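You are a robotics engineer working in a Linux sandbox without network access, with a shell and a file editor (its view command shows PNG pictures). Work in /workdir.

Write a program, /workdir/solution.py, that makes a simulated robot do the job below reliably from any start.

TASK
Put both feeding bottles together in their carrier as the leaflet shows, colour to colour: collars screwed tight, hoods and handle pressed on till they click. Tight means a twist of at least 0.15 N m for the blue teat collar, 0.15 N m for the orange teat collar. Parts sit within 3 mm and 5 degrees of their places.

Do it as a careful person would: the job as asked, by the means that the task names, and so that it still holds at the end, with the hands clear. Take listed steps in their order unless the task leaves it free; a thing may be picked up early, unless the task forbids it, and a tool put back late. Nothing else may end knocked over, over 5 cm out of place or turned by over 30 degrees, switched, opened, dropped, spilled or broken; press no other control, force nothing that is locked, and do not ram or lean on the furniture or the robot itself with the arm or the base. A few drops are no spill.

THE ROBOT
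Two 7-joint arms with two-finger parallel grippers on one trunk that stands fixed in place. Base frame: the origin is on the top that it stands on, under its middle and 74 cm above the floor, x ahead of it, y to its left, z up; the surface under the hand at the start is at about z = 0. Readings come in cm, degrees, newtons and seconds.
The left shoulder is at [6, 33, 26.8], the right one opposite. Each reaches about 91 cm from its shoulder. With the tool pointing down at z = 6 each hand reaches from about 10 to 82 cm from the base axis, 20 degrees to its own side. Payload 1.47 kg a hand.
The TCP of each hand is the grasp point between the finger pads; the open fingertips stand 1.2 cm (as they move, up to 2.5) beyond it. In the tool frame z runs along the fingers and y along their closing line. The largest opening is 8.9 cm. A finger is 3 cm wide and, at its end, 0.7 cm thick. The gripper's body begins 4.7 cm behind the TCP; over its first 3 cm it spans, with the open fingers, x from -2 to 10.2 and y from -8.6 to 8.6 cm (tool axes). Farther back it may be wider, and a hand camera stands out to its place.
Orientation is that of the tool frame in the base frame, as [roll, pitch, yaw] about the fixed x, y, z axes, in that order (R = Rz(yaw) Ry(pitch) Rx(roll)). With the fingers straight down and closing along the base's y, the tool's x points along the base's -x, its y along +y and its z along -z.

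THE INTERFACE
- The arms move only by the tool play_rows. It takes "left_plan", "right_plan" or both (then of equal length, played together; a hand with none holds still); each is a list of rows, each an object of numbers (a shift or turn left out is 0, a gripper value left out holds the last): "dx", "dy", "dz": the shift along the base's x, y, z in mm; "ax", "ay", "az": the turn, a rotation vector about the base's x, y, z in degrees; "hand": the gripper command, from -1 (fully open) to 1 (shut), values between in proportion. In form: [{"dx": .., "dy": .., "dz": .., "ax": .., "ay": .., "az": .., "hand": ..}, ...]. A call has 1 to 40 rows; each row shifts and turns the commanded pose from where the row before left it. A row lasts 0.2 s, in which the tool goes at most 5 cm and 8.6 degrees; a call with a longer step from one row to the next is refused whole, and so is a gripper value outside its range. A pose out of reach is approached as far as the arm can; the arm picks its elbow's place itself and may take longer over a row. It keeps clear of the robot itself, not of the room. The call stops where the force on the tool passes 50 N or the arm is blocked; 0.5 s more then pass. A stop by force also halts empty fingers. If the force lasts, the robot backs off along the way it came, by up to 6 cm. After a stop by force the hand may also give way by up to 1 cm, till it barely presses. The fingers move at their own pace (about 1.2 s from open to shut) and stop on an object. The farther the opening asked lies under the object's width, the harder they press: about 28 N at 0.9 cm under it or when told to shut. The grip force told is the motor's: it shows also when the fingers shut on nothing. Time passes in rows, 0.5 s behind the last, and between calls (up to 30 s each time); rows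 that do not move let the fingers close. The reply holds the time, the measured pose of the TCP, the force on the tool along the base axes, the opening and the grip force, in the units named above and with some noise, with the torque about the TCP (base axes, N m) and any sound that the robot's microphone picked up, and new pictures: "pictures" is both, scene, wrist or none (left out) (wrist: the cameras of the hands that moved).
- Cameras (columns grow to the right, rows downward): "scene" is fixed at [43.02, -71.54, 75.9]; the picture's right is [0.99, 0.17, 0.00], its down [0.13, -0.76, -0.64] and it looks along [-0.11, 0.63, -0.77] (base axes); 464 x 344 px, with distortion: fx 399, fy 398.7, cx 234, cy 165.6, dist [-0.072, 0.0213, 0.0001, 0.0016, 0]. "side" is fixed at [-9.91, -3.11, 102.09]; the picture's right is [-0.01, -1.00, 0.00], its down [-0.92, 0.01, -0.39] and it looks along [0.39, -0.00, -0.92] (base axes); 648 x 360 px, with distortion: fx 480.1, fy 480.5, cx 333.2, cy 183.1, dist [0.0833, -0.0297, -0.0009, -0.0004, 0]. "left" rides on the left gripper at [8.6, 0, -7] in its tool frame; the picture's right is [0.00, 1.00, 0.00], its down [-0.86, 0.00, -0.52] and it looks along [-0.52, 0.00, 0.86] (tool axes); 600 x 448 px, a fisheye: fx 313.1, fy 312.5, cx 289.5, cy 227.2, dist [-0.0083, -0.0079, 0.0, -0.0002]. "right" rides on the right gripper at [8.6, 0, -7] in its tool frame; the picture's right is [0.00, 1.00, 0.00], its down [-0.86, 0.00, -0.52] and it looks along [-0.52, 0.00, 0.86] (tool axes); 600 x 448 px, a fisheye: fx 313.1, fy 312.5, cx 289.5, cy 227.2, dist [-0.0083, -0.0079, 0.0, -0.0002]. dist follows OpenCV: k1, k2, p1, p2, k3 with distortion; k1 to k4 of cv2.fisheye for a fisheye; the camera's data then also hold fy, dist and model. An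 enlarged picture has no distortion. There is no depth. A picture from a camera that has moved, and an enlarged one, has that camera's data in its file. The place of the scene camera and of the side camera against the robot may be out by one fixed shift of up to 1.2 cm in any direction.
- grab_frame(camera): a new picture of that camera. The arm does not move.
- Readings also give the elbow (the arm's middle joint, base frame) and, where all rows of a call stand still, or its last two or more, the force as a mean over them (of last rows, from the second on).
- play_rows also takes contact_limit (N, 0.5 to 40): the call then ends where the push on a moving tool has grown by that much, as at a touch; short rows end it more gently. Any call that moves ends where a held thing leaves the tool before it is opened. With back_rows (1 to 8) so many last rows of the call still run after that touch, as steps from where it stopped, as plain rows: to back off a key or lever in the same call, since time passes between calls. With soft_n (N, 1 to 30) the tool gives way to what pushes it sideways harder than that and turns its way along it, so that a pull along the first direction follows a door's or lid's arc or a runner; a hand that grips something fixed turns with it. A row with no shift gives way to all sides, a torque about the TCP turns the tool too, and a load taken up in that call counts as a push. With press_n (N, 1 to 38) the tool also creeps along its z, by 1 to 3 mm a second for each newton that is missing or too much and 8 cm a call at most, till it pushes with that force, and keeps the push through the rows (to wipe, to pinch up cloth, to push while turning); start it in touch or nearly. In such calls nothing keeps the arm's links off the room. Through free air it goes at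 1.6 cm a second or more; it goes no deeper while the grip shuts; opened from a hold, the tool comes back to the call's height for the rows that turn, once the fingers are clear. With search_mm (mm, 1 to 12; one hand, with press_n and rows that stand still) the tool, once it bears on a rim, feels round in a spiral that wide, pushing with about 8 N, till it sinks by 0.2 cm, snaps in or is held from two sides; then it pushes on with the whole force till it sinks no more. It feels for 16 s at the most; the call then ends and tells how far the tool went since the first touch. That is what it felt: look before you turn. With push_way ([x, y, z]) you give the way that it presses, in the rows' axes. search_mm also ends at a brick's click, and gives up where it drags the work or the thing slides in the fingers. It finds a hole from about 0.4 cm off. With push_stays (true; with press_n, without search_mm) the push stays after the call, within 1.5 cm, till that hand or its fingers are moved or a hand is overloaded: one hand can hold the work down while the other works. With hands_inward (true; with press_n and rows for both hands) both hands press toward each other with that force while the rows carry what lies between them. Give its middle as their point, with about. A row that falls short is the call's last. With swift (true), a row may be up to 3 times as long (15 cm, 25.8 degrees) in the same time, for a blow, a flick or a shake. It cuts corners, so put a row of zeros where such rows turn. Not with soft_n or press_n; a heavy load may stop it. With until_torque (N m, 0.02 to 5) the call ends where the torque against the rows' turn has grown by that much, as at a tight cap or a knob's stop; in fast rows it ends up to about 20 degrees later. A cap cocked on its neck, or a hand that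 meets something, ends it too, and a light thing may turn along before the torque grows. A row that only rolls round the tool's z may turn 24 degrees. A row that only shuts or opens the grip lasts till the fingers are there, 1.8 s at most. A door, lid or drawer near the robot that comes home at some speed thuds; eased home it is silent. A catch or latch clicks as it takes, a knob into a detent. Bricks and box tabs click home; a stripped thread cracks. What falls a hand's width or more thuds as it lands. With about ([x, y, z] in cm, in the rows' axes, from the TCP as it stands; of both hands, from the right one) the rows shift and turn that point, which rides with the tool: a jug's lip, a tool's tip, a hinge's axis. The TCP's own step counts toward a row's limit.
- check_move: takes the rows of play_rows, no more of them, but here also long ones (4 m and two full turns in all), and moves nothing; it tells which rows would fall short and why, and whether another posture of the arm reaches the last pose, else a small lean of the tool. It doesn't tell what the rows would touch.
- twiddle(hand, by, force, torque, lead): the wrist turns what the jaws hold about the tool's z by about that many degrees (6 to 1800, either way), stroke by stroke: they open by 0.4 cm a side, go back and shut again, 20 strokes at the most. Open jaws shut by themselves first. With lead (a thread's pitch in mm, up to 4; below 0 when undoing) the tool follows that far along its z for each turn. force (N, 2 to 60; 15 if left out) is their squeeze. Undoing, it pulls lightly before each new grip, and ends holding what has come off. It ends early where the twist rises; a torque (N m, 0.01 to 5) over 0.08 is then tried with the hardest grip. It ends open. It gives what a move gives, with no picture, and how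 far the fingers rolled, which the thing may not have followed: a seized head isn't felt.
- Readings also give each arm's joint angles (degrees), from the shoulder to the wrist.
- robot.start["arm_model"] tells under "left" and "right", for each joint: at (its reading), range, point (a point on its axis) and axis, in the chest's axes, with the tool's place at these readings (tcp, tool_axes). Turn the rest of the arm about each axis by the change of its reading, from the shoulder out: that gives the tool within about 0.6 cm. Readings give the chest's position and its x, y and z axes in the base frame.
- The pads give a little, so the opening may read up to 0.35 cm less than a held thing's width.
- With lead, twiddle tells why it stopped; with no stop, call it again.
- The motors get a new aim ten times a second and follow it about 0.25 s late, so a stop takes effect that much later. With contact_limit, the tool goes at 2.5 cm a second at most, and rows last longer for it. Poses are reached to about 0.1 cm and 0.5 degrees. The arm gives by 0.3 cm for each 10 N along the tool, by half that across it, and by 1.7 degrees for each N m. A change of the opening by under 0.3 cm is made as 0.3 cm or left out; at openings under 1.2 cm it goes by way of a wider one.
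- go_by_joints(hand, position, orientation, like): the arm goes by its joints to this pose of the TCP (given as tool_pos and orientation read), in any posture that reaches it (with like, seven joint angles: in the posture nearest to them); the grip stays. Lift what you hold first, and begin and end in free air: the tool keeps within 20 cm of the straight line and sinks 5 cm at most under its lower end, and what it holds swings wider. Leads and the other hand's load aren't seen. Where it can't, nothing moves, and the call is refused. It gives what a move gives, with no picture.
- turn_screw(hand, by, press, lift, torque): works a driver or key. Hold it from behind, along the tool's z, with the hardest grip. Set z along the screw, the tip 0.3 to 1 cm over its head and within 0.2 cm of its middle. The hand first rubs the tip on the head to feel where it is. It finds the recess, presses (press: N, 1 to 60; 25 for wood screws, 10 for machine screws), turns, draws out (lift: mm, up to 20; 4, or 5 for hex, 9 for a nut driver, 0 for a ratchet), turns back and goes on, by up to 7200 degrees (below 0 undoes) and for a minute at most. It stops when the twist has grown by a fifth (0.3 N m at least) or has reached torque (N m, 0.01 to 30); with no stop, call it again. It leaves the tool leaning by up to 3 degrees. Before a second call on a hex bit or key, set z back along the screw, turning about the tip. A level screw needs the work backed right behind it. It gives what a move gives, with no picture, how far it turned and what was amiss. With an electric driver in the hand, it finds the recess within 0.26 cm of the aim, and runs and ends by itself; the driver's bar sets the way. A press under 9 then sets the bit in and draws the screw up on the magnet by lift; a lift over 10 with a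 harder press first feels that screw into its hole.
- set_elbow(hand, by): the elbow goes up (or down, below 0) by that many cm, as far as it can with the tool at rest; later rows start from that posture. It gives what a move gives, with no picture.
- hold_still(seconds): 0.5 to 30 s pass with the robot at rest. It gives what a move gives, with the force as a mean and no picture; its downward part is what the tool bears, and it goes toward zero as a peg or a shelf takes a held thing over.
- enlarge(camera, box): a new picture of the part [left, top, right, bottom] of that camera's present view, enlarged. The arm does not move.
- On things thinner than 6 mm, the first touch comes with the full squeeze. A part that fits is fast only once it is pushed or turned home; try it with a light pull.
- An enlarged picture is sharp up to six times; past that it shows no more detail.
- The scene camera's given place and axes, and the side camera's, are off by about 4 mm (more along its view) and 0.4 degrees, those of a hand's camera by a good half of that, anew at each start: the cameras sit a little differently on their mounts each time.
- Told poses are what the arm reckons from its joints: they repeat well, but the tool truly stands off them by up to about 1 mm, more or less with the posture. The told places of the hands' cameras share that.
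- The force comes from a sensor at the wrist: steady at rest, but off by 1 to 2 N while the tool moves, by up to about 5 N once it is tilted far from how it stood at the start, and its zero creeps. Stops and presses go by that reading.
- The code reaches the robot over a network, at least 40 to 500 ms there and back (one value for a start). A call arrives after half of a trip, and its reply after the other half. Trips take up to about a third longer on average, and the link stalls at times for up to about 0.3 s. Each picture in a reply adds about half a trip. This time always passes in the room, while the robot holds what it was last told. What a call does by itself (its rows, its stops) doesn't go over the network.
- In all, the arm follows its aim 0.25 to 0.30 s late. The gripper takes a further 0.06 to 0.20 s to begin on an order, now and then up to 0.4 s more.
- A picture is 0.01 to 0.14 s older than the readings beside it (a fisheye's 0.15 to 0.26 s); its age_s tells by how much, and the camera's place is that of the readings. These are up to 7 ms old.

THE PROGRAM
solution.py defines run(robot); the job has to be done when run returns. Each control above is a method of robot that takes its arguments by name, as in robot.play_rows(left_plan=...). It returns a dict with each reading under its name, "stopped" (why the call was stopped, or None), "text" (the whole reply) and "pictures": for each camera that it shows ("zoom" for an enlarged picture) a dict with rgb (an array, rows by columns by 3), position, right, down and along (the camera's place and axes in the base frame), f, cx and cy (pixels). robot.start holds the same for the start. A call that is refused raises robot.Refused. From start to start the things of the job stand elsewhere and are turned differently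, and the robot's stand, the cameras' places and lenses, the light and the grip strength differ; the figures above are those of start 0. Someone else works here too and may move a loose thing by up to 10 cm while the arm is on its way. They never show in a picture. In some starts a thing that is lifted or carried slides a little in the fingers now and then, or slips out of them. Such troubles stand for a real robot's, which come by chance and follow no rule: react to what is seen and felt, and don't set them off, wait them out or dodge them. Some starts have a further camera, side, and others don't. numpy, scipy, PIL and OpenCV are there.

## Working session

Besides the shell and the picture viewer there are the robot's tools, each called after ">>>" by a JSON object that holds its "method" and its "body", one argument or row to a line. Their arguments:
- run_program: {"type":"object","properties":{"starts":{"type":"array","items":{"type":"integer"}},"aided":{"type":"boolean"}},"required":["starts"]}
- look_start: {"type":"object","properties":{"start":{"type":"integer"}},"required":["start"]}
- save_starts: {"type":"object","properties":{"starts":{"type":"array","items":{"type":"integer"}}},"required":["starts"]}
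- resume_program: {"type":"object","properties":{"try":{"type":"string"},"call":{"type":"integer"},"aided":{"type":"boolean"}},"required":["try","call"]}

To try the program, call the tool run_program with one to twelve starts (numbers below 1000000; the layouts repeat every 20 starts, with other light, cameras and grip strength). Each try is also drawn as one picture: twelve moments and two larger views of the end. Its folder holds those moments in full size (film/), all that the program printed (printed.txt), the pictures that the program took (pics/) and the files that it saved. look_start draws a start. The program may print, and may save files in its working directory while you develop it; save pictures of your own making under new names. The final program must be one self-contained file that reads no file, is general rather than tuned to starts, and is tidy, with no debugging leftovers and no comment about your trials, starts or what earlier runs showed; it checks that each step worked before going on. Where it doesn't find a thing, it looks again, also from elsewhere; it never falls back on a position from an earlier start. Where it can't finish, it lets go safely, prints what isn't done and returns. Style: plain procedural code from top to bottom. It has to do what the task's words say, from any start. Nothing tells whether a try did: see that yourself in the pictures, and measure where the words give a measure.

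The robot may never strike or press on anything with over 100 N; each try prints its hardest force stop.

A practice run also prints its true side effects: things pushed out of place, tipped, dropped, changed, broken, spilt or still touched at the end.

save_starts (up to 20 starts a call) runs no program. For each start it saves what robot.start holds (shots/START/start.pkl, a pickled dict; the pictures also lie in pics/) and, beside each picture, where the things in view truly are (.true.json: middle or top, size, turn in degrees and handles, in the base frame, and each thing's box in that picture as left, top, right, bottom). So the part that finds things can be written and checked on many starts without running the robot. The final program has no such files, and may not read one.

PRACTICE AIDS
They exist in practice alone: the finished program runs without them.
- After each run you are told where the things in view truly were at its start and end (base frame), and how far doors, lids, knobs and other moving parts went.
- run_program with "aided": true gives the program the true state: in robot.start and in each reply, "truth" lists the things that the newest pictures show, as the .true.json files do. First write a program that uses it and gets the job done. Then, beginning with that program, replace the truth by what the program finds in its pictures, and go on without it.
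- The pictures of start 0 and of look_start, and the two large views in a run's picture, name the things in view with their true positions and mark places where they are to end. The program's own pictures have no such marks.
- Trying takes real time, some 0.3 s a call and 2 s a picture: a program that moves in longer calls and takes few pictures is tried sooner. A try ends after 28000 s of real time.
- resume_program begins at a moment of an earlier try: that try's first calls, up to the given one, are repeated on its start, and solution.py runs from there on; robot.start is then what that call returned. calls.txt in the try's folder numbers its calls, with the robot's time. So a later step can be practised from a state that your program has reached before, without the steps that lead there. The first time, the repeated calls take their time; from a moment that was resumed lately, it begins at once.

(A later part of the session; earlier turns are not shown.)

>>> {"method": "run_program", "body": {
  "starts": [35,37,23,32,18,19,31,26,29,33,25,21],
  "aided": true
}}

```text
start 35: the program ran to its end; ended at 716 s after 358 calls; force stops 0; side effects: none; picture: runs/021_start35/film.png
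truly, at the start (base frame, cm): bottle carrier middle [22.6, -7.0, 1.7], turned -22.0 degrees; blue feeding bottle middle [36.3, 25.8, 5.7], turned -101.0 degrees; vent tube middle [35.7, 17.7, 4.6], turned 79.0 degrees; teat middle [26.3, 11.4, 2.5], turned 79.0 degrees; orange feeding bottle middle [31.2, -48.9, 5.7], turned -73.0 degrees; vent tube middle [36.6, -38.9, 4.6], turned 107.0 degrees; teat middle [26.6, -33.6, 2.5], turned 107.0 degrees; blue teat collar middle [23.3, -50.2, 1.6], turned 107.0 degrees; blue bottle hood middle [21.4, 27.7, 2.7], turned 79.0 degrees; orange teat collar middle [18.7, 14.0, 1.6], turned 79.0 degrees; orange bottle hood middle [19.3, -36.8, 2.7], turned 107.0 degrees; carrier handle middle [39.0, -47.1, 9.7], turned 107.0 degrees; bottle leaflet middle [57.5, -9.0, 13.3], turned -90.0 degrees; green drying tray middle [27.9, 19.3, 3.0], turned -101.0 degrees; purple drying tray middle [28.9, -41.2, 3.0], turned -73.0 degrees
truly, at the end (base frame, cm): bottle carrier middle [22.1, -6.9, 1.7], turned -24.0 degrees; blue feeding bottle middle [17.0, -4.7, 5.8], turned -83.0 degrees; vent tube middle [17.0, -4.7, 8.8], turned 163.0 degrees; teat middle [17.0, -4.7, 13.4], turned 144.0 degrees; orange feeding bottle middle [27.2, -9.2, 5.8], turned -27.0 degrees; vent tube middle [27.3, -9.1, 8.8], turned 82.0 degrees; teat middle [27.2, -9.2, 13.4], turned 71.0 degrees; blue teat collar middle [17.0, -4.7, 11.1], turned 7.0 degrees; blue bottle hood middle [17.0, -4.7, 14.1], turned 155.0 degrees; orange teat collar middle [27.2, -9.2, 11.1], turned -152.0 degrees; orange bottle hood middle [27.2, -9.2, 14.1], turned 107.0 degrees; carrier handle middle [22.1, -6.9, 10.5], turned -179.0 degrees; purple drying tray middle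 [28.9, -41.2, 3.0], turned -73.0 degrees; green drying tray middle [27.9, 19.3, 3.0], turned -101.0 degrees

start 37: the program ran to its end; ended at 732 s after 373 calls; force stops 0; side effects: none; picture: runs/021_start37/film.png
truly, at the start (base frame, cm): bottle carrier middle [26.7, -4.3, 1.7], turned -23.0 degrees; blue feeding bottle middle [42.1, 36.6, 5.7], turned -105.0 degrees; vent tube middle [41.1, 28.6, 4.6], turned 75.0 degrees; teat middle [31.3, 22.9, 2.5], turned 75.0 degrees; orange feeding bottle middle [35.5, -40.6, 5.7], turned -75.0 degrees; vent tube middle [41.2, -30.8, 4.6], turned 105.0 degrees; teat middle [31.4, -25.2, 2.5], turned 105.0 degrees; blue teat collar middle [27.5, -41.7, 1.6], turned 105.0 degrees; blue bottle hood middle [27.4, 39.4, 2.7], turned 75.0 degrees; orange teat collar middle [23.8, 25.9, 1.6], turned 75.0 degrees; orange bottle hood middle [23.9, -28.2, 2.7], turned 105.0 degrees; carrier handle middle [43.4, -39.1, 9.7], turned 105.0 degrees; green drying tray middle [33.3, 30.6, 3.0], turned -105.0 degrees; bottle leaflet middle [61.9, -5.0, 13.3], turned -88.0 degrees; purple drying tray middle [33.4, -32.9, 3.0], turned -75.0 degrees
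truly, at the end (base frame, cm): bottle carrier middle [27.2, -4.2, 1.7], turned -24.0 degrees; blue feeding bottle middle [22.0, -1.9, 5.8], turned -94.0 degrees; vent tube middle [21.9, -1.9, 8.8], turned 151.0 degrees; teat middle [22.0, -1.9, 13.4], turned 110.0 degrees; orange feeding bottle middle [32.3, -6.4, 5.8], turned -40.0 degrees; vent tube middle [32.3, -6.4, 8.8], turned 90.0 degrees; teat middle [32.3, -6.4, 13.4], turned 68.0 degrees; blue teat collar middle [22.0, -1.9, 11.1], turned -12.0 degrees; blue bottle hood middle [22.0, -1.9, 14.1], turned 143.0 degrees; orange teat collar middle [32.3, -6.4, 11.1], turned -156.0 degrees; orange bottle hood middle [32.3, -6.4, 14.1], turned 105.0 degrees; carrier handle middle [27.2, -4.2, 10.5], turned 163.0 degrees; purple drying tray middle [33.4, -32.9, 3.0], turned -75.0 degrees; green drying tray middle [33.3, 30.6, 3.0], turned -105.0 degrees

start 23: the program ran to its end; ended at 748 s after 361 calls; force stops 0; side effects: none; picture: runs/021_start23/film.png
truly, at the start (base frame, cm): bottle carrier middle [32.4, 13.3, 1.7], turned -4.0 degrees; blue feeding bottle middle [39.2, 55.8, 5.7], turned -78.0 degrees; vent tube middle [41.8, 48.2, 4.6], turned 102.0 degrees; teat middle [35.7, 38.7, 2.5], turned 102.0 degrees; orange feeding bottle middle [32.9, -29.0, 5.7], turned -91.0 degrees; vent tube middle [41.0, -21.1, 4.6], turned 89.0 degrees; teat middle [33.1, -13.0, 2.5], turned 89.0 degrees; blue teat collar middle [24.9, -27.8, 1.6], turned 89.0 degrees; blue bottle hood middle [24.7, 51.7, 2.7], turned 102.0 degrees; orange teat collar middle [27.6, 38.0, 1.6], turned 102.0 degrees; orange bottle hood middle [25.1, -13.8, 2.7], turned 89.0 degrees; carrier handle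 middle [40.8, -29.6, 9.7], turned 89.0 degrees; green drying tray middle [34.0, 46.5, 3.0], turned -78.0 degrees; bottle leaflet middle [62.4, 12.5, 13.3], turned -89.0 degrees; purple drying tray middle [33.0, -21.0, 3.0], turned -91.0 degrees
truly, at the end (base frame, cm): bottle carrier middle [33.0, 13.4, 1.7], turned -7.0 degrees; blue feeding bottle middle [27.5, 14.0, 5.8], turned -76.0 degrees; vent tube middle [27.6, 14.0, 8.8], turned -179.0 degrees; teat middle [27.6, 14.0, 13.4], turned 141.0 degrees; orange feeding bottle middle [38.6, 12.8, 5.8], turned 157.0 degrees; vent tube middle [38.7, 12.8, 8.8], turned 84.0 degrees; teat middle [38.6, 12.8, 13.4], turned 82.0 degrees; blue teat collar middle [27.5, 14.0, 11.1], turned -43.0 degrees; blue bottle hood middle [27.5, 14.0, 14.1], turned -178.0 degrees; orange teat collar middle [38.6, 12.8, 11.1], turned -102.0 degrees; orange bottle hood middle [38.6, 12.8, 14.1], turned 91.0 degrees; carrier handle middle [33.0, 13.4, 10.5], turned 169.0 degrees; green drying tray middle [34.0, 46.5, 3.0], turned -78.0 degrees; purple drying tray middle [33.0, -21.0, 3.0], turned -91.0 degrees

start 32: the program ran to its end; ended at 712 s after 360 calls; force stops 0; side effects: none; picture: runs/021_start32/film.png
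truly, at the start (base frame, cm): bottle carrier middle [35.3, 19.7, 1.7], turned 178.0 degrees; blue feeding bottle middle [38.1, 48.2, 5.7], turned -88.0 degrees; vent tube middle [39.4, 40.2, 4.6], turned 92.0 degrees; teat middle [31.6, 32.0, 2.5], turned 92.0 degrees; orange feeding bottle middle [31.9, -32.2, 5.7], turned -100.0 degrees; vent tube middle [41.2, -25.8, 4.6], turned 80.0 degrees; teat middle [34.8, -16.5, 2.5], turned 80.0 degrees; blue teat collar middle [24.2, -29.8, 1.6], turned 80.0 degrees; blue bottle hood middle [23.2, 46.8, 2.7], turned 92.0 degrees; orange teat collar middle [23.6, 32.8, 1.6], turned 92.0 degrees; orange bottle hood middle [26.7, -16.0, 2.7], turned 80.0 degrees; carrier handle middle [39.7, -34.1, 9.7], turned 80.0 degrees; bottle leaflet middle [62.6, 11.4, 13.3], turned -90.0 degrees; green drying tray middle [31.4, 40.0, 3.0], turned -88.0 degrees
truly, at the end (base frame, cm): bottle carrier middle [35.7, 20.1, 1.7], turned 177.0 degrees; blue feeding bottle middle [30.1, 20.4, 5.8], turned -83.0 degrees; vent tube middle [30.1, 20.4, 8.8], turned -172.0 degrees; teat middle [30.2, 20.4, 13.4], turned 97.0 degrees; orange feeding bottle middle [41.3, 19.9, 5.8], turned 142.0 degrees; vent tube middle [41.3, 19.8, 8.8], turned 66.0 degrees; teat middle [41.4, 19.9, 13.4], turned 65.0 degrees; blue teat collar middle [30.1, 20.4, 11.1], turned -49.0 degrees; blue bottle hood middle [30.1, 20.4, 14.1], turned 162.0 degrees; orange teat collar middle [41.3, 19.9, 11.1], turned -113.0 degrees; orange bottle hood middle [41.3, 19.9, 14.2], turned 79.0 degrees; carrier handle middle [35.7, 20.1, 10.5], turned 169.0 degrees; green drying tray middle [31.4, 40.0, 3.0], turned -88.0 degrees; purple drying tray middle [33.3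, -24.3, 3.0], turned -100.0 degrees

start 18: the program ran to its end; ended at 760 s after 362 calls; force stops 0; side effects: none; picture: runs/021_start18/film.png
truly, at the start (base frame, cm): bottle carrier middle [27.7, 0.6, 1.7], turned -33.0 degrees; blue feeding bottle middle [37.5, 47.0, 5.7], turned -84.0 degrees; vent tube middle [39.4, 39.1, 4.6], turned 96.0 degrees; teat middle [32.4, 30.3, 2.5], turned 96.0 degrees; orange feeding bottle middle [35.8, -36.6, 5.7], turned -81.0 degrees; vent tube middle [42.4, -27.4, 4.6], turned 99.0 degrees; teat middle [33.2, -20.8, 2.5], turned 99.0 degrees; blue teat collar middle [27.7, -36.9, 1.6], turned 99.0 degrees; blue bottle hood middle [22.7, 44.3, 2.7], turned 96.0 degrees; orange teat collar middle [24.3, 30.4, 1.6], turned 96.0 degrees; orange bottle hood middle [25.4, -23.1, 2.7], turned 99.0 degrees; carrier handle middle [43.7, -35.8, 9.7], turned 99.0 degrees; green drying tray middle [31.4, 38.2, 3.0], turned -84.0 degrees; bottle leaflet middle [61.5, 2.5, 13.3], turned -91.0 degrees; purple drying tray middle [34.5, -28.7, 3.0], turned -81.0 degrees
truly, at the end (base frame, cm): bottle carrier middle [27.9, 0.4, 1.7], turned -35.0 degrees; blue feeding bottle middle [23.4, 3.6, 5.8], turned -88.0 degrees; vent tube middle [23.4, 3.6, 8.8], turned 146.0 degrees; teat middle [23.4, 3.5, 13.4], turned 104.0 degrees; orange feeding bottle middle [32.5, -2.8, 5.8], turned -17.0 degrees; vent tube middle [32.5, -2.8, 8.8], turned 116.0 degrees; teat middle [32.5, -2.9, 13.4], turned 88.0 degrees; blue teat collar middle [23.4, 3.6, 11.1], turned -31.0 degrees; blue bottle hood middle [23.4, 3.6, 14.1], turned 117.0 degrees; orange teat collar middle [32.5, -2.8, 11.1], turned -115.0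 degrees; orange bottle hood middle [32.5, -2.8, 14.1], turned 100.0 degrees; carrier handle middle [27.9, 0.4, 10.5], turned 149.0 degrees; green drying tray middle [31.4, 38.2, 3.0], turned -84.0 degrees; purple drying tray middle [34.5, -28.7, 3.0], turned -81.0 degrees

start 19: the program ran to its end; ended at 705 s after 361 calls; force stops 0; side effects: none; picture: runs/021_start19/film.png
truly, at the start (base frame, cm): bottle carrier middle [35.5, -2.8, 1.7], turned -161.0 degrees; blue feeding bottle middle [41.5, 44.6, 5.7], turned -93.0 degrees; vent tube middle [42.0, 36.5, 4.6], turned 87.0 degrees; teat middle [33.6, 29.0, 2.5], turned 87.0 degrees; orange feeding bottle middle [31.8, -37.1, 5.7], turned -91.0 degrees; vent tube middle [39.9, -29.3, 4.6], turned 89.0 degrees; teat middle [32.0, -21.1, 2.5], turned 89.0 degrees; blue teat collar middle [23.8, -36.0, 1.6], turned 89.0 degrees; blue bottle hood middle [26.5, 44.4, 2.7], turned 87.0 degrees; orange teat collar middle [25.7, 30.5, 1.6], turned 87.0 degrees; orange bottle hood middle [24.0, -22.0, 2.7], turned 89.0 degrees; carrier handle middle [39.7, -37.8, 9.7], turned 89.0 degrees; bottle leaflet middle [58.9, -1.2, 13.3], turned -84.0 degrees; green drying tray middle [34.1, 37.0, 3.0], turned -93.0 degrees; purple drying tray middle [31.9, -29.1, 3.0], turned -91.0 degrees
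truly, at the end (base frame, cm): bottle carrier middle [35.9, -3.1, 1.7], turned -163.0 degrees; blue feeding bottle middle [41.2, -1.4, 5.8], turned -54.0 degrees; vent tube middle [41.3, -1.4, 8.8], turned 74.0 degrees; teat middle [41.2, -1.4, 13.4], turned 75.0 degrees; orange feeding bottle middle [30.6, -4.7, 5.8], turned -108.0 degrees; vent tube middle [30.5, -4.7, 8.8], turned 71.0 degrees; teat middle [30.6, -4.7, 13.4], turned 1.0 degrees; blue teat collar middle [41.2, -1.4, 11.1], turned -120.0 degrees; blue bottle hood middle [41.2, -1.4, 14.1], turned 85.0 degrees; orange teat collar middle [30.6, -4.7, 11.1], turned 122.0 degrees; orange bottle hood middle [30.6, -4.7, 14.1], turned 179.0 degrees; carrier handle middle [35.9, -3.1, 10.5], turned 89.0 degrees; green drying tray middle [34.0, 36.9, 3.0], turned -93.0 degrees; purple drying tray middle [31.7, -29.2, 3.0], turned -91.0 degrees

start 31: the program ran to its end; ended at 739 s after 357 calls; force stops 0; side effects: none; picture: runs/021_start31/film.png
truly, at the start (base frame, cm): bottle carrier middle [33.6, 2.4, 1.7], turned 95.0 degrees; blue feeding bottle middle [40.6, 41.1, 5.7], turned -96.0 degrees; vent tube middle [40.8, 33.0, 4.6], turned 84.0 degrees; teat middle [32.0, 25.9, 2.5], turned 84.0 degrees; orange feeding bottle middle [32.2, -39.4, 5.7], turned -95.0 degrees; vent tube middle [40.9, -32.1, 4.6], turned 85.0 degrees; teat middle [33.6, -23.4, 2.5], turned 85.0 degrees; blue teat collar middle [24.3, -37.7, 1.6], turned 85.0 degrees; blue bottle hood middle [25.6, 41.6, 2.7], turned 84.0 degrees; orange teat collar middle [24.1, 27.7, 1.6], turned 84.0 degrees; orange bottle hood middle [25.6, -23.7, 2.7], turned 85.0 degrees; carrier handle middle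 [40.1, -40.6, 9.7], turned 85.0 degrees; bottle leaflet middle [60.7, 3.6, 13.3], turned -89.0 degrees; green drying tray middle [32.8, 33.8, 3.0], turned -96.0 degrees; purple drying tray middle [32.9, -31.4, 3.0], turned -95.0 degrees
truly, at the end (base frame, cm): bottle carrier middle [33.7, 2.5, 1.7], turned 94.0 degrees; blue feeding bottle middle [33.4, 8.2, 5.8], turned -139.0 degrees; vent tube middle [33.4, 8.1, 8.8], turned 71.0 degrees; teat middle [33.4, 8.1, 13.4], turned 70.0 degrees; orange feeding bottle middle [34.2, -3.0, 5.8], turned -3.0 degrees; vent tube middle [34.2, -3.0, 8.8], turned 34.0 degrees; teat middle [34.2, -3.1, 13.4], turned 65.0 degrees; blue teat collar middle [33.4, 8.2, 11.1], turned -122.0 degrees; blue bottle hood middle [33.4, 8.2, 14.1], turned 83.0 degrees; orange teat collar middle [34.2, -3.0, 11.1], turned -130.0 degrees; orange bottle hood middle [34.2, -3.0, 14.1], turned 85.0 degrees; carrier handle middle [33.7, 2.5, 10.5], turned 85.0 degrees; green drying tray middle [32.8, 33.8, 3.0], turned -96.0 degrees; purple drying tray middle [32.9, -31.4, 3.0], turned -95.0 degrees

start 26: the program ran to its end; ended at 730 s after 361 calls; force stops 0; side effects: none; picture: runs/021_start26/film.png
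truly, at the start (base frame, cm): bottle carrier middle [31.7, 2.5, 1.7], turned -22.0 degrees; blue feeding bottle middle [41.7, 37.2, 5.7], turned -104.0 degrees; vent tube middle [40.8, 29.2, 4.6], turned 76.0 degrees; teat middle [31.1, 23.3, 2.5], turned 76.0 degrees; orange feeding bottle middle [32.1, -33.8, 5.7], turned -88.0 degrees; vent tube middle [39.8, -25.5, 4.6], turned 92.0 degrees; teat middle [31.5, -17.8, 2.5], turned 92.0 degrees; blue teat collar middle [24.1, -33.1, 1.6], turned 92.0 degrees; blue bottle hood middle [26.9, 39.8, 2.7], turned 76.0 degrees; orange teat collar middle [23.6, 26.2, 1.6], turned 76.0 degrees; orange bottle hood middle [23.6, -19.1, 2.7], turned 92.0 degrees; carrier handle middle [40.1, -34.0, 9.7], turned 92.0 degrees; green drying tray middle [33.0, 31.1, 3.0], turned -104.0 degrees; bottle leaflet middle [61.3, 4.2, 13.3], turned -88.0 degrees; purple drying tray middle [31.8, -25.8, 3.0], turned -88.0 degrees
truly, at the end (base frame, cm): bottle carrier middle [31.7, 2.7, 1.7], turned -25.0 degrees; blue feeding bottle middle [26.7, 5.1, 5.8], turned -103.0 degrees; vent tube middle [26.6, 5.1, 8.8], turned 136.0 degrees; teat middle [26.7, 5.1, 13.4], turned 35.0 degrees; orange feeding bottle middle [36.9, 0.3, 5.8], turned 4.0 degrees; vent tube middle [36.9, 0.3, 8.8], turned 80.0 degrees; teat middle [36.8, 0.3, 13.4], turned 77.0 degrees; blue teat collar middle [26.7, 5.1, 11.1], turned -16.0 degrees; blue bottle hood middle [26.7, 5.1, 14.1], turned 139.0 degrees; orange teat collar middle [36.9, 0.3, 11.1], turned -137.0 degrees; orange bottle hood middle [36.9, 0.3, 14.1], turned 92.0 degrees; carrier handle middle [31.7, 2.7, 10.5], turned 162.0 degrees; green drying tray middle [33.0, 31.1, 3.0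], turned -104.0 degrees; purple drying tray middle [31.8, -25.8, 3.0], turned -88.0 degrees

start 29: the program ran to its end; ended at 775 s after 360 calls; force stops 0; side effects: none; picture: runs/021_start29/film.png
truly, at the start (base frame, cm): bottle carrier middle [28.9, 6.8, 1.7], turned 139.0 degrees; blue feeding bottle middle [35.1, 43.1, 5.7], turned -89.0 degrees; vent tube middle [36.2, 35.1, 4.6], turned 91.0 degrees; teat middle [28.3, 27.0, 2.5], turned 91.0 degrees; orange feeding bottle middle [28.0, -40.6, 5.7], turned -96.0 degrees; vent tube middle [36.8, -33.5, 4.6], turned 84.0 degrees; teat middle [29.7, -24.7, 2.5], turned 84.0 degrees; blue teat collar middle [20.1, -38.7, 1.6], turned 84.0 degrees; blue bottle hood middle [20.1, 41.8, 2.7], turned 91.0 degrees; orange teat collar middle [20.3, 27.8, 1.6], turned 91.0 degrees; orange bottle hood middle [21.6, -24.8, 2.7], turned 84.0 degrees; carrier handle middle [35.9, -41.9, 9.7], turned 84.0 degrees; bottle leaflet middle [55.8, 7.8, 13.3], turned -86.0 degrees; green drying tray middle [28.2, 35.0, 3.0], turned -89.0 degrees; purple drying tray middle [28.8, -32.6, 3.0], turned -96.0 degrees
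truly, at the end (base frame, cm): bottle carrier middle [29.6, 7.6, 1.7], turned 137.0 degrees; blue feeding bottle middle [25.5, 11.4, 5.8], turned -100.0 degrees; vent tube middle [25.5, 11.4, 8.8], turned 133.0 degrees; teat middle [25.5, 11.4, 13.4], turned 115.0 degrees; orange feeding bottle middle [33.8, 3.8, 5.8], turned 11.0 degrees; vent tube middle [33.8, 3.8, 8.8], turned 73.0 degrees; teat middle [33.8, 3.8, 13.4], turned 74.0 degrees; blue teat collar middle [25.5, 11.4, 11.1], turned -45.0 degrees; blue bottle hood middle [25.5, 11.4, 14.1], turned 120.0 degrees; orange teat collar middle [33.8, 3.8, 11.1], turned -117.0 degrees; orange bottle hood middle [33.8, 3.8, 14.1], turned 87.0 degrees; carrier handle middle [29.6, 7.6, 10.5], turned 124.0 degrees; green drying tray middle [28.2, 35.0, 3.0], turned -89.0 degrees; purple drying tray middle [28.8, -32.6, 3.0], turned -96.0 degrees

start 33: the program ran to its end; ended at 558 s after 276 calls; force stops 0; side effects: none; picture: runs/021_start33/film.png
truly, at the start (base frame, cm): bottle carrier middle [23.6, 3.0, 1.7], turned -166.0 degrees; blue feeding bottle middle [35.7, 39.8, 5.7], turned -86.0 degrees; vent tube middle [37.3, 31.9, 4.6], turned 94.0 degrees; teat middle [30.0, 23.3, 2.5], turned 94.0 degrees; orange feeding bottle middle [28.8, -39.4, 5.7], turned -101.0 degrees; vent tube middle [38.2, -33.2, 4.6], turned 79.0 degrees; teat middle [32.0, -23.8, 2.5], turned 79.0 degrees; blue teat collar middle [21.2, -36.9, 1.6], turned 79.0 degrees; blue bottle hood middle [20.8, 37.7, 2.7], turned 94.0 degrees; orange teat collar middle [21.9, 23.7, 1.6], turned 94.0 degrees; orange bottle hood middle [23.9, -23.2, 2.7], turned 79.0 degrees; carrier handle middle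 [36.6, -41.5, 9.7], turned 79.0 degrees; green drying tray middle [29.3, 31.3, 3.0], turned -86.0 degrees; bottle leaflet middle [57.5, 1.0, 13.3], turned -90.0 degrees; purple drying tray middle [30.4, -31.6, 3.0], turned -101.0 degrees
truly, at the end (base frame, cm): bottle carrier middle [23.5, 3.1, 1.7], turned -167.0 degrees; blue feeding bottle middle [29.0, 4.5, 5.8], turned -49.0 degrees; vent tube middle [28.9, 4.4, 8.8], turned 87.0 degrees; teat middle [28.9, 4.5, 13.4], turned 88.0 degrees; orange feeding bottle middle [18.0, 1.8, 5.8], turned -101.0 degrees; vent tube middle [18.0, 1.8, 8.8], turned 80.0 degrees; teat middle [18.0, 1.8, 13.4], turned 87.0 degrees; blue teat collar middle [29.0, 4.5, 11.1], turned -118.0 degrees; blue bottle hood middle [20.8, 37.7, 2.7], turned 95.0 degrees; orange teat collar middle [18.0, 1.8, 11.1], turned -174.0 degrees; orange bottle hood middle [23.9, -23.2, 2.7], turned 79.0 degrees; carrier handle middle [36.5, -41.5, 9.7], turned 79.0 degrees; purple drying tray middle [30.3, -31.6, 3.0], turned -101.0 degrees; green drying tray middle [29.3, 31.4, 3.0], turned -85.0 degrees
Stopped: the orange collar is not tight. Not done: orange collar, blue hood, orange hood, handle.

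start 25: the program ran to its end; ended at 720 s after 354 calls; force stops 0; side effects: none; picture: runs/021_start25/film.png
truly, at the start (base frame, cm): bottle carrier middle [38.7, -7.9, 1.7], turned -29.0 degrees; blue feeding bottle middle [44.1, 36.9, 5.7], turned -99.0 degrees; vent tube middle [43.8, 28.8, 4.6], turned 81.0 degrees; teat middle [34.7, 22.1, 2.5], turned 81.0 degrees; orange feeding bottle middle [32.5, -43.9, 5.7], turned -99.0 degrees; vent tube middle [41.6, -37.3, 4.6], turned 81.0 degrees; teat middle [35.0, -28.1, 2.5], turned 81.0 degrees; blue teat collar middle [24.7, -41.6, 1.6], turned 81.0 degrees; blue bottle hood middle [29.1, 38.2, 2.7], turned 81.0 degrees; orange teat collar middle [27.0, 24.3, 1.6], turned 81.0 degrees; orange bottle hood middle [27.0, -27.8, 2.7], turned 81.0 degrees; carrier handle middle [40.3, -45.7, 9.7], turned 81.0 degrees; bottle leaflet middle [62.5, -4.0, 13.3], turned -90.0 degrees; green drying tray middle [35.9, 30.0, 3.0], turned -99.0 degrees; purple drying tray middle [33.7, -36.0, 3.0], turned -99.0 degrees
truly, at the end (base frame, cm): bottle carrier middle [38.9, -8.2, 1.7], turned -31.0 degrees; blue feeding bottle middle [34.2, -5.3, 5.8], turned -104.0 degrees; vent tube middle [34.2, -5.2, 8.8], turned 133.0 degrees; teat middle [34.1, -5.3, 13.4], turned 112.0 degrees; orange feeding bottle middle [43.7, -11.1, 5.8], turned 11.0 degrees; vent tube middle [43.7, -11.2, 8.8], turned 81.0 degrees; teat middle [43.7, -11.2, 13.4], turned 76.0 degrees; blue teat collar middle [34.2, -5.3, 11.1], turned 162.0 degrees; blue bottle hood middle [34.2, -5.3, 14.1], turned 140.0 degrees; orange teat collar middle [43.7, -11.1, 11.1], turned -116.0 degrees; orange bottle hood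 middle [43.7, -11.1, 14.1], turned 79.0 degrees; carrier handle middle [38.9, -8.2, 10.5], turned 139.0 degrees; purple drying tray middle [33.7, -36.0, 3.0], turned -99.0 degrees; green drying tray middle [35.9, 30.0, 3.0], turned -99.0 degrees

start 21: the program ran to its end; ended at 692 s after 361 calls; force stops 0; side effects: none; picture: runs/021_start21/film.png
truly, at the start (base frame, cm): bottle carrier middle [32.2, 2.7, 1.7], turned 56.0 degrees; blue feeding bottle middle [40.6, 47.7, 5.7], turned -98.0 degrees; vent tube middle [40.5, 39.7, 4.6], turned 82.0 degrees; teat middle [31.5, 32.8, 2.5], turned 82.0 degrees; orange feeding bottle middle [34.8, -35.4, 5.7], turned -94.0 degrees; vent tube middle [43.3, -28.0, 4.6], turned 86.0 degrees; teat middle [36.0, -19.4, 2.5], turned 86.0 degrees; blue teat collar middle [26.9, -33.8, 1.6], turned 86.0 degrees; blue bottle hood middle [25.6, 48.7, 2.7], turned 82.0 degrees; orange teat collar middle [23.8, 34.9, 1.6], turned 82.0 degrees; orange bottle hood middle [27.9, -19.8, 2.7], turned 86.0 degrees; carrier handle middle [42.7, -36.5, 9.7], turned 86.0 degrees; bottle leaflet middle [62.5, 6.0, 13.3], turned -90.0 degrees; green drying tray middle [32.6, 40.7, 3.0], turned -98.0 degrees; purple drying tray middle [35.4, -27.4, 3.0], turned -94.0 degrees
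truly, at the end (base frame, cm): bottle carrier middle [32.3, 2.7, 1.7], turned 54.0 degrees; blue feeding bottle middle [35.5, 7.2, 5.8], turned -21.0 degrees; vent tube middle [35.5, 7.2, 8.8], turned 68.0 degrees; teat middle [35.6, 7.2, 13.4], turned 67.0 degrees; orange feeding bottle middle [29.1, -1.8, 5.8], turned -82.0 degrees; vent tube middle [29.1, -1.8, 8.8], turned -6.0 degrees; teat middle [29.0, -1.8, 13.4], turned 43.0 degrees; blue teat collar middle [35.5, 7.2, 11.1], turned -123.0 degrees; blue bottle hood middle [35.5, 7.2, 14.1], turned -179.0 degrees; orange teat collar middle [29.1, -1.8, 11.1], turned 172.0 degrees; orange bottle hood middle [29.1, -1.8, 14.1], turned 55.0 degrees; carrier handle middle [32.3, 2.7, 10.5], turned 86.0 degrees; green drying tray middle [32.6, 40.7, 3.0], turned -98.0 degrees; purple drying tray middle [35.3, -27.4, 3.0], turned -94.0 degrees
```

```bash
cd /workdir && ls runs | tail -30 && python3 dev/summ.py 021 1 | head -150
```

```text
018_start2
018_start3
018_start4
018_start5
018_start6
019_start1
019_start10
019_start11
019_start12
019_start13
019_start14
019_start15
019_start16
019_start17
019_start7
019_start8
019_start9
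020_start17
021_start18
021_start19
021_start21
021_start23
021_start25
021_start26
021_start29
021_start31
021_start32
021_start33
021_start35
021_start37
021_start18 fetches 12 #115:search | #136:search | twist 0.47 | #208:locate_part collar err [-8.95 -3.34 -0.  ] | #208:= locate_part(orange collar) -> False ERR collar -8.95 -3.34 -0.00 tilt 0/0 | #208:>> relocate(orange collar [23.85 30.36  0.4 ] left) | #226:search | twist 0.48 | real 1744 cpu 37
021_start19 fetches 12 #70:= locate_part(orange vent) -> False ERR vent -0.07 0.00 0.00 tilt 0/0 | #116:search | #137:search | #140:measure_seat teat err [ 0.02 -0.27 -0.05] | twist 0.46 | twist 0.54 | #275:locate_part hood err [-2.54  9.28  0.05] | #275:= locate_part(blue hood) -> False ERR hood -2.54 9.28 0.05 tilt 0/0 | #275:>> relocate(blue hood [26.46 44.28  0.4 ] left) | real 1541 cpu 37
021_start21 fetches 12 #64:= locate_part(orange vent) -> False ERR vent 0.00 0.16 0.00 tilt 0/0 | #64:>> relocate(orange vent [ 43.3  -27.84   0.7 ] right) | #119:search | #140:search | twist 0.43 | twist 0.47 | #287:slid blue hood 0.32 0.60 | real 1541 cpu 37
021_start23 fetches 11 #113:search | #131:measure_grip teat err [-0.19  0.04 -0.3 ] | #131:slid orange teat 0.31 0.81 | #134:search | twist 0.52 | #221:search | twist 0.42 | real 1654 cpu 36
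021_start25 fetches 11 #113:search | #134:search | twist 0.65 | twist 0.59 | #338:slid handle 0.47 0.88 | real 1643 cpu 36
021_start26 fetches 11 #113:search | #134:search | #153:search | twist 0.41 | twist 0.46 | real 1652 cpu 36
021_start29 fetches 11 #113:search | #116:locate_stack bottle err [ 0.07  0.26 -0.  ] | #134:search | #144:= locate_part(blue collar) -> False ERR collar 0.01 -0.06 -0.00 tilt 0/0 | #153:search | #187:locate_carrier carrier err [ 0.1  0.3 -0. ] | twist 0.50 | #223:search | #262:locate_carrier carrier err [ 0.09  0.26 -0.  ] | twist 0.56 | #290:locate_carrier carrier err [ 0.01  0.27 -0.  ] | real 1733 cpu 37
021_start31 fetches 11 #113:search | #134:search | twist 0.44 | twist 0.43 | real 1590 cpu 36
021_start32 fetches 11 #92:measure_grip vent err [-0.06 -0.15 -0.33] | #92:slid blue vent 0.37 0.82 | #116:search | #137:search | twist 0.43 | twist 0.52 | #343:slid handle 0.36 0.85 | real 1615 cpu 37
021_start33 fetches 9 #114:search | #122:locate_part teat err [ 5.01  6.45 -0.05] | #122:= locate_part(orange teat) -> False ERR teat 5.01 6.45 -0.05 tilt 0/0 | #122:>> relocate(orange teat [ 32.01 -23.45   0.4 ] right) | #136:slid orange teat 0.17 0.52 | #141:search | twist 0.41 | #256: it found no way there; nothing moved | #258:reach | #258:<< take_hold(right orange 280) -> False | #260:reach | #261: it found no way there; nothing moved | #263:reach | #263:<< take_hold(right orange 280) -> False | #265:reach | #266: it found no way there; nothing moved | #268:reach | #268:<< take_hold(right orange 280) -> False | #270:reach | #271: it found no way there; nothing moved | #273:reach | #273:<< take_hold(right orange 280) -> False | #275:reach | #275:!! tighten(orange collar) Unfinished('the orange collar is not tight') | real 1197 cpu 30
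021_start35 fetches 11 #6:>> relocate(handle) | #118:search | #139:search | twist 0.41 | #210:LEANT | #211:LEANT | twist 0.44 | real 1555 cpu 40
021_start37 fetches 11 #55:slid orange bottle 1.90 0.57 | #57:slid orange bottle 1.57 0.85 | #115:slid blue teat 0.62 0.66 | #120:search | #141:search | twist 0.56 | #230:search | twist 0.45 | real 1664 cpu 37
('locate_carrier', 'carrier') 420 med [-0.01 -0.01  0.  ] rms xy 0.08 z 0.00 p90 0.16
('locate_part', 'bottle') 48 med [-0.02 -0.01  0.  ] rms xy 0.06 z 0.00 p90 0.14
('locate_part', 'collar') 49 med [0.01 0.   0.  ] rms xy 0.97 z 0.00 p90 0.21
('locate_part', 'handle') 22 med [-0.01  0.    0.  ] rms xy 0.04 z 0.00 p90 0.08
('locate_part', 'hood') 45 med [-0.03  0.    0.05] rms xy 1.02 z 0.05 p90 0.16
('locate_part', 'teat') 49 med [ 0.05  0.02 -0.05] rms xy 0.83 z 0.05 p90 0.13
('locate_part', 'vent') 49 med [-0.02  0.01  0.  ] rms xy 0.07 z 0.00 p90 0.15
('locate_stack', 'bottle') 336 med [-0.01 -0.01  0.  ] rms xy 0.07 z 0.00 p90 0.16
('measure_grip', 'bottle') 27 med [ 0.   -0.01 -0.03] rms xy 0.07 z 0.07 p90 0.16
('measure_grip', 'collar') 27 med [-0.04 -0.01 -0.02] rms xy 0.09 z 0.04 p90 0.20
('measure_grip', 'handle') 11 med [ 0.   -0.05  0.  ] rms xy 0.06 z 0.04 p90 0.10
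('measure_grip', 'hood') 24 med [-0.05  0.02  0.03] rms xy 0.09 z 0.09 p90 0.18
('measure_grip', 'teat') 26 med [ 0.01  0.   -0.04] rms xy 0.07 z 0.10 p90 0.16
('measure_grip', 'vent') 25 med [-0.02 -0.01 -0.02] rms xy 0.06 z 0.09 p90 0.14
('measure_seat', 'bottle') 24 med [-0.02 -0.    0.  ] rms xy 0.07 z 0.00 p90 0.17
('measure_seat', 'collar') 24 med [-0.02 -0.02  0.04] rms xy 0.07 z 0.04 p90 0.18
('measure_seat', 'handle') 11 med [-0.02 -0.01  0.07] rms xy 0.05 z 0.08 p90 0.10
('measure_seat', 'hood') 22 med [-0.02  0.   -0.04] rms xy 0.08 z 0.08 p90 0.16
('measure_seat', 'teat') 24 med [ 0.04  0.04 -0.05] rms xy 0.10 z 0.05 p90 0.22
('measure_seat', 'vent') 24 med [-0.02 -0.02  0.  ] rms xy 0.07 z 0.00 p90 0.14
```

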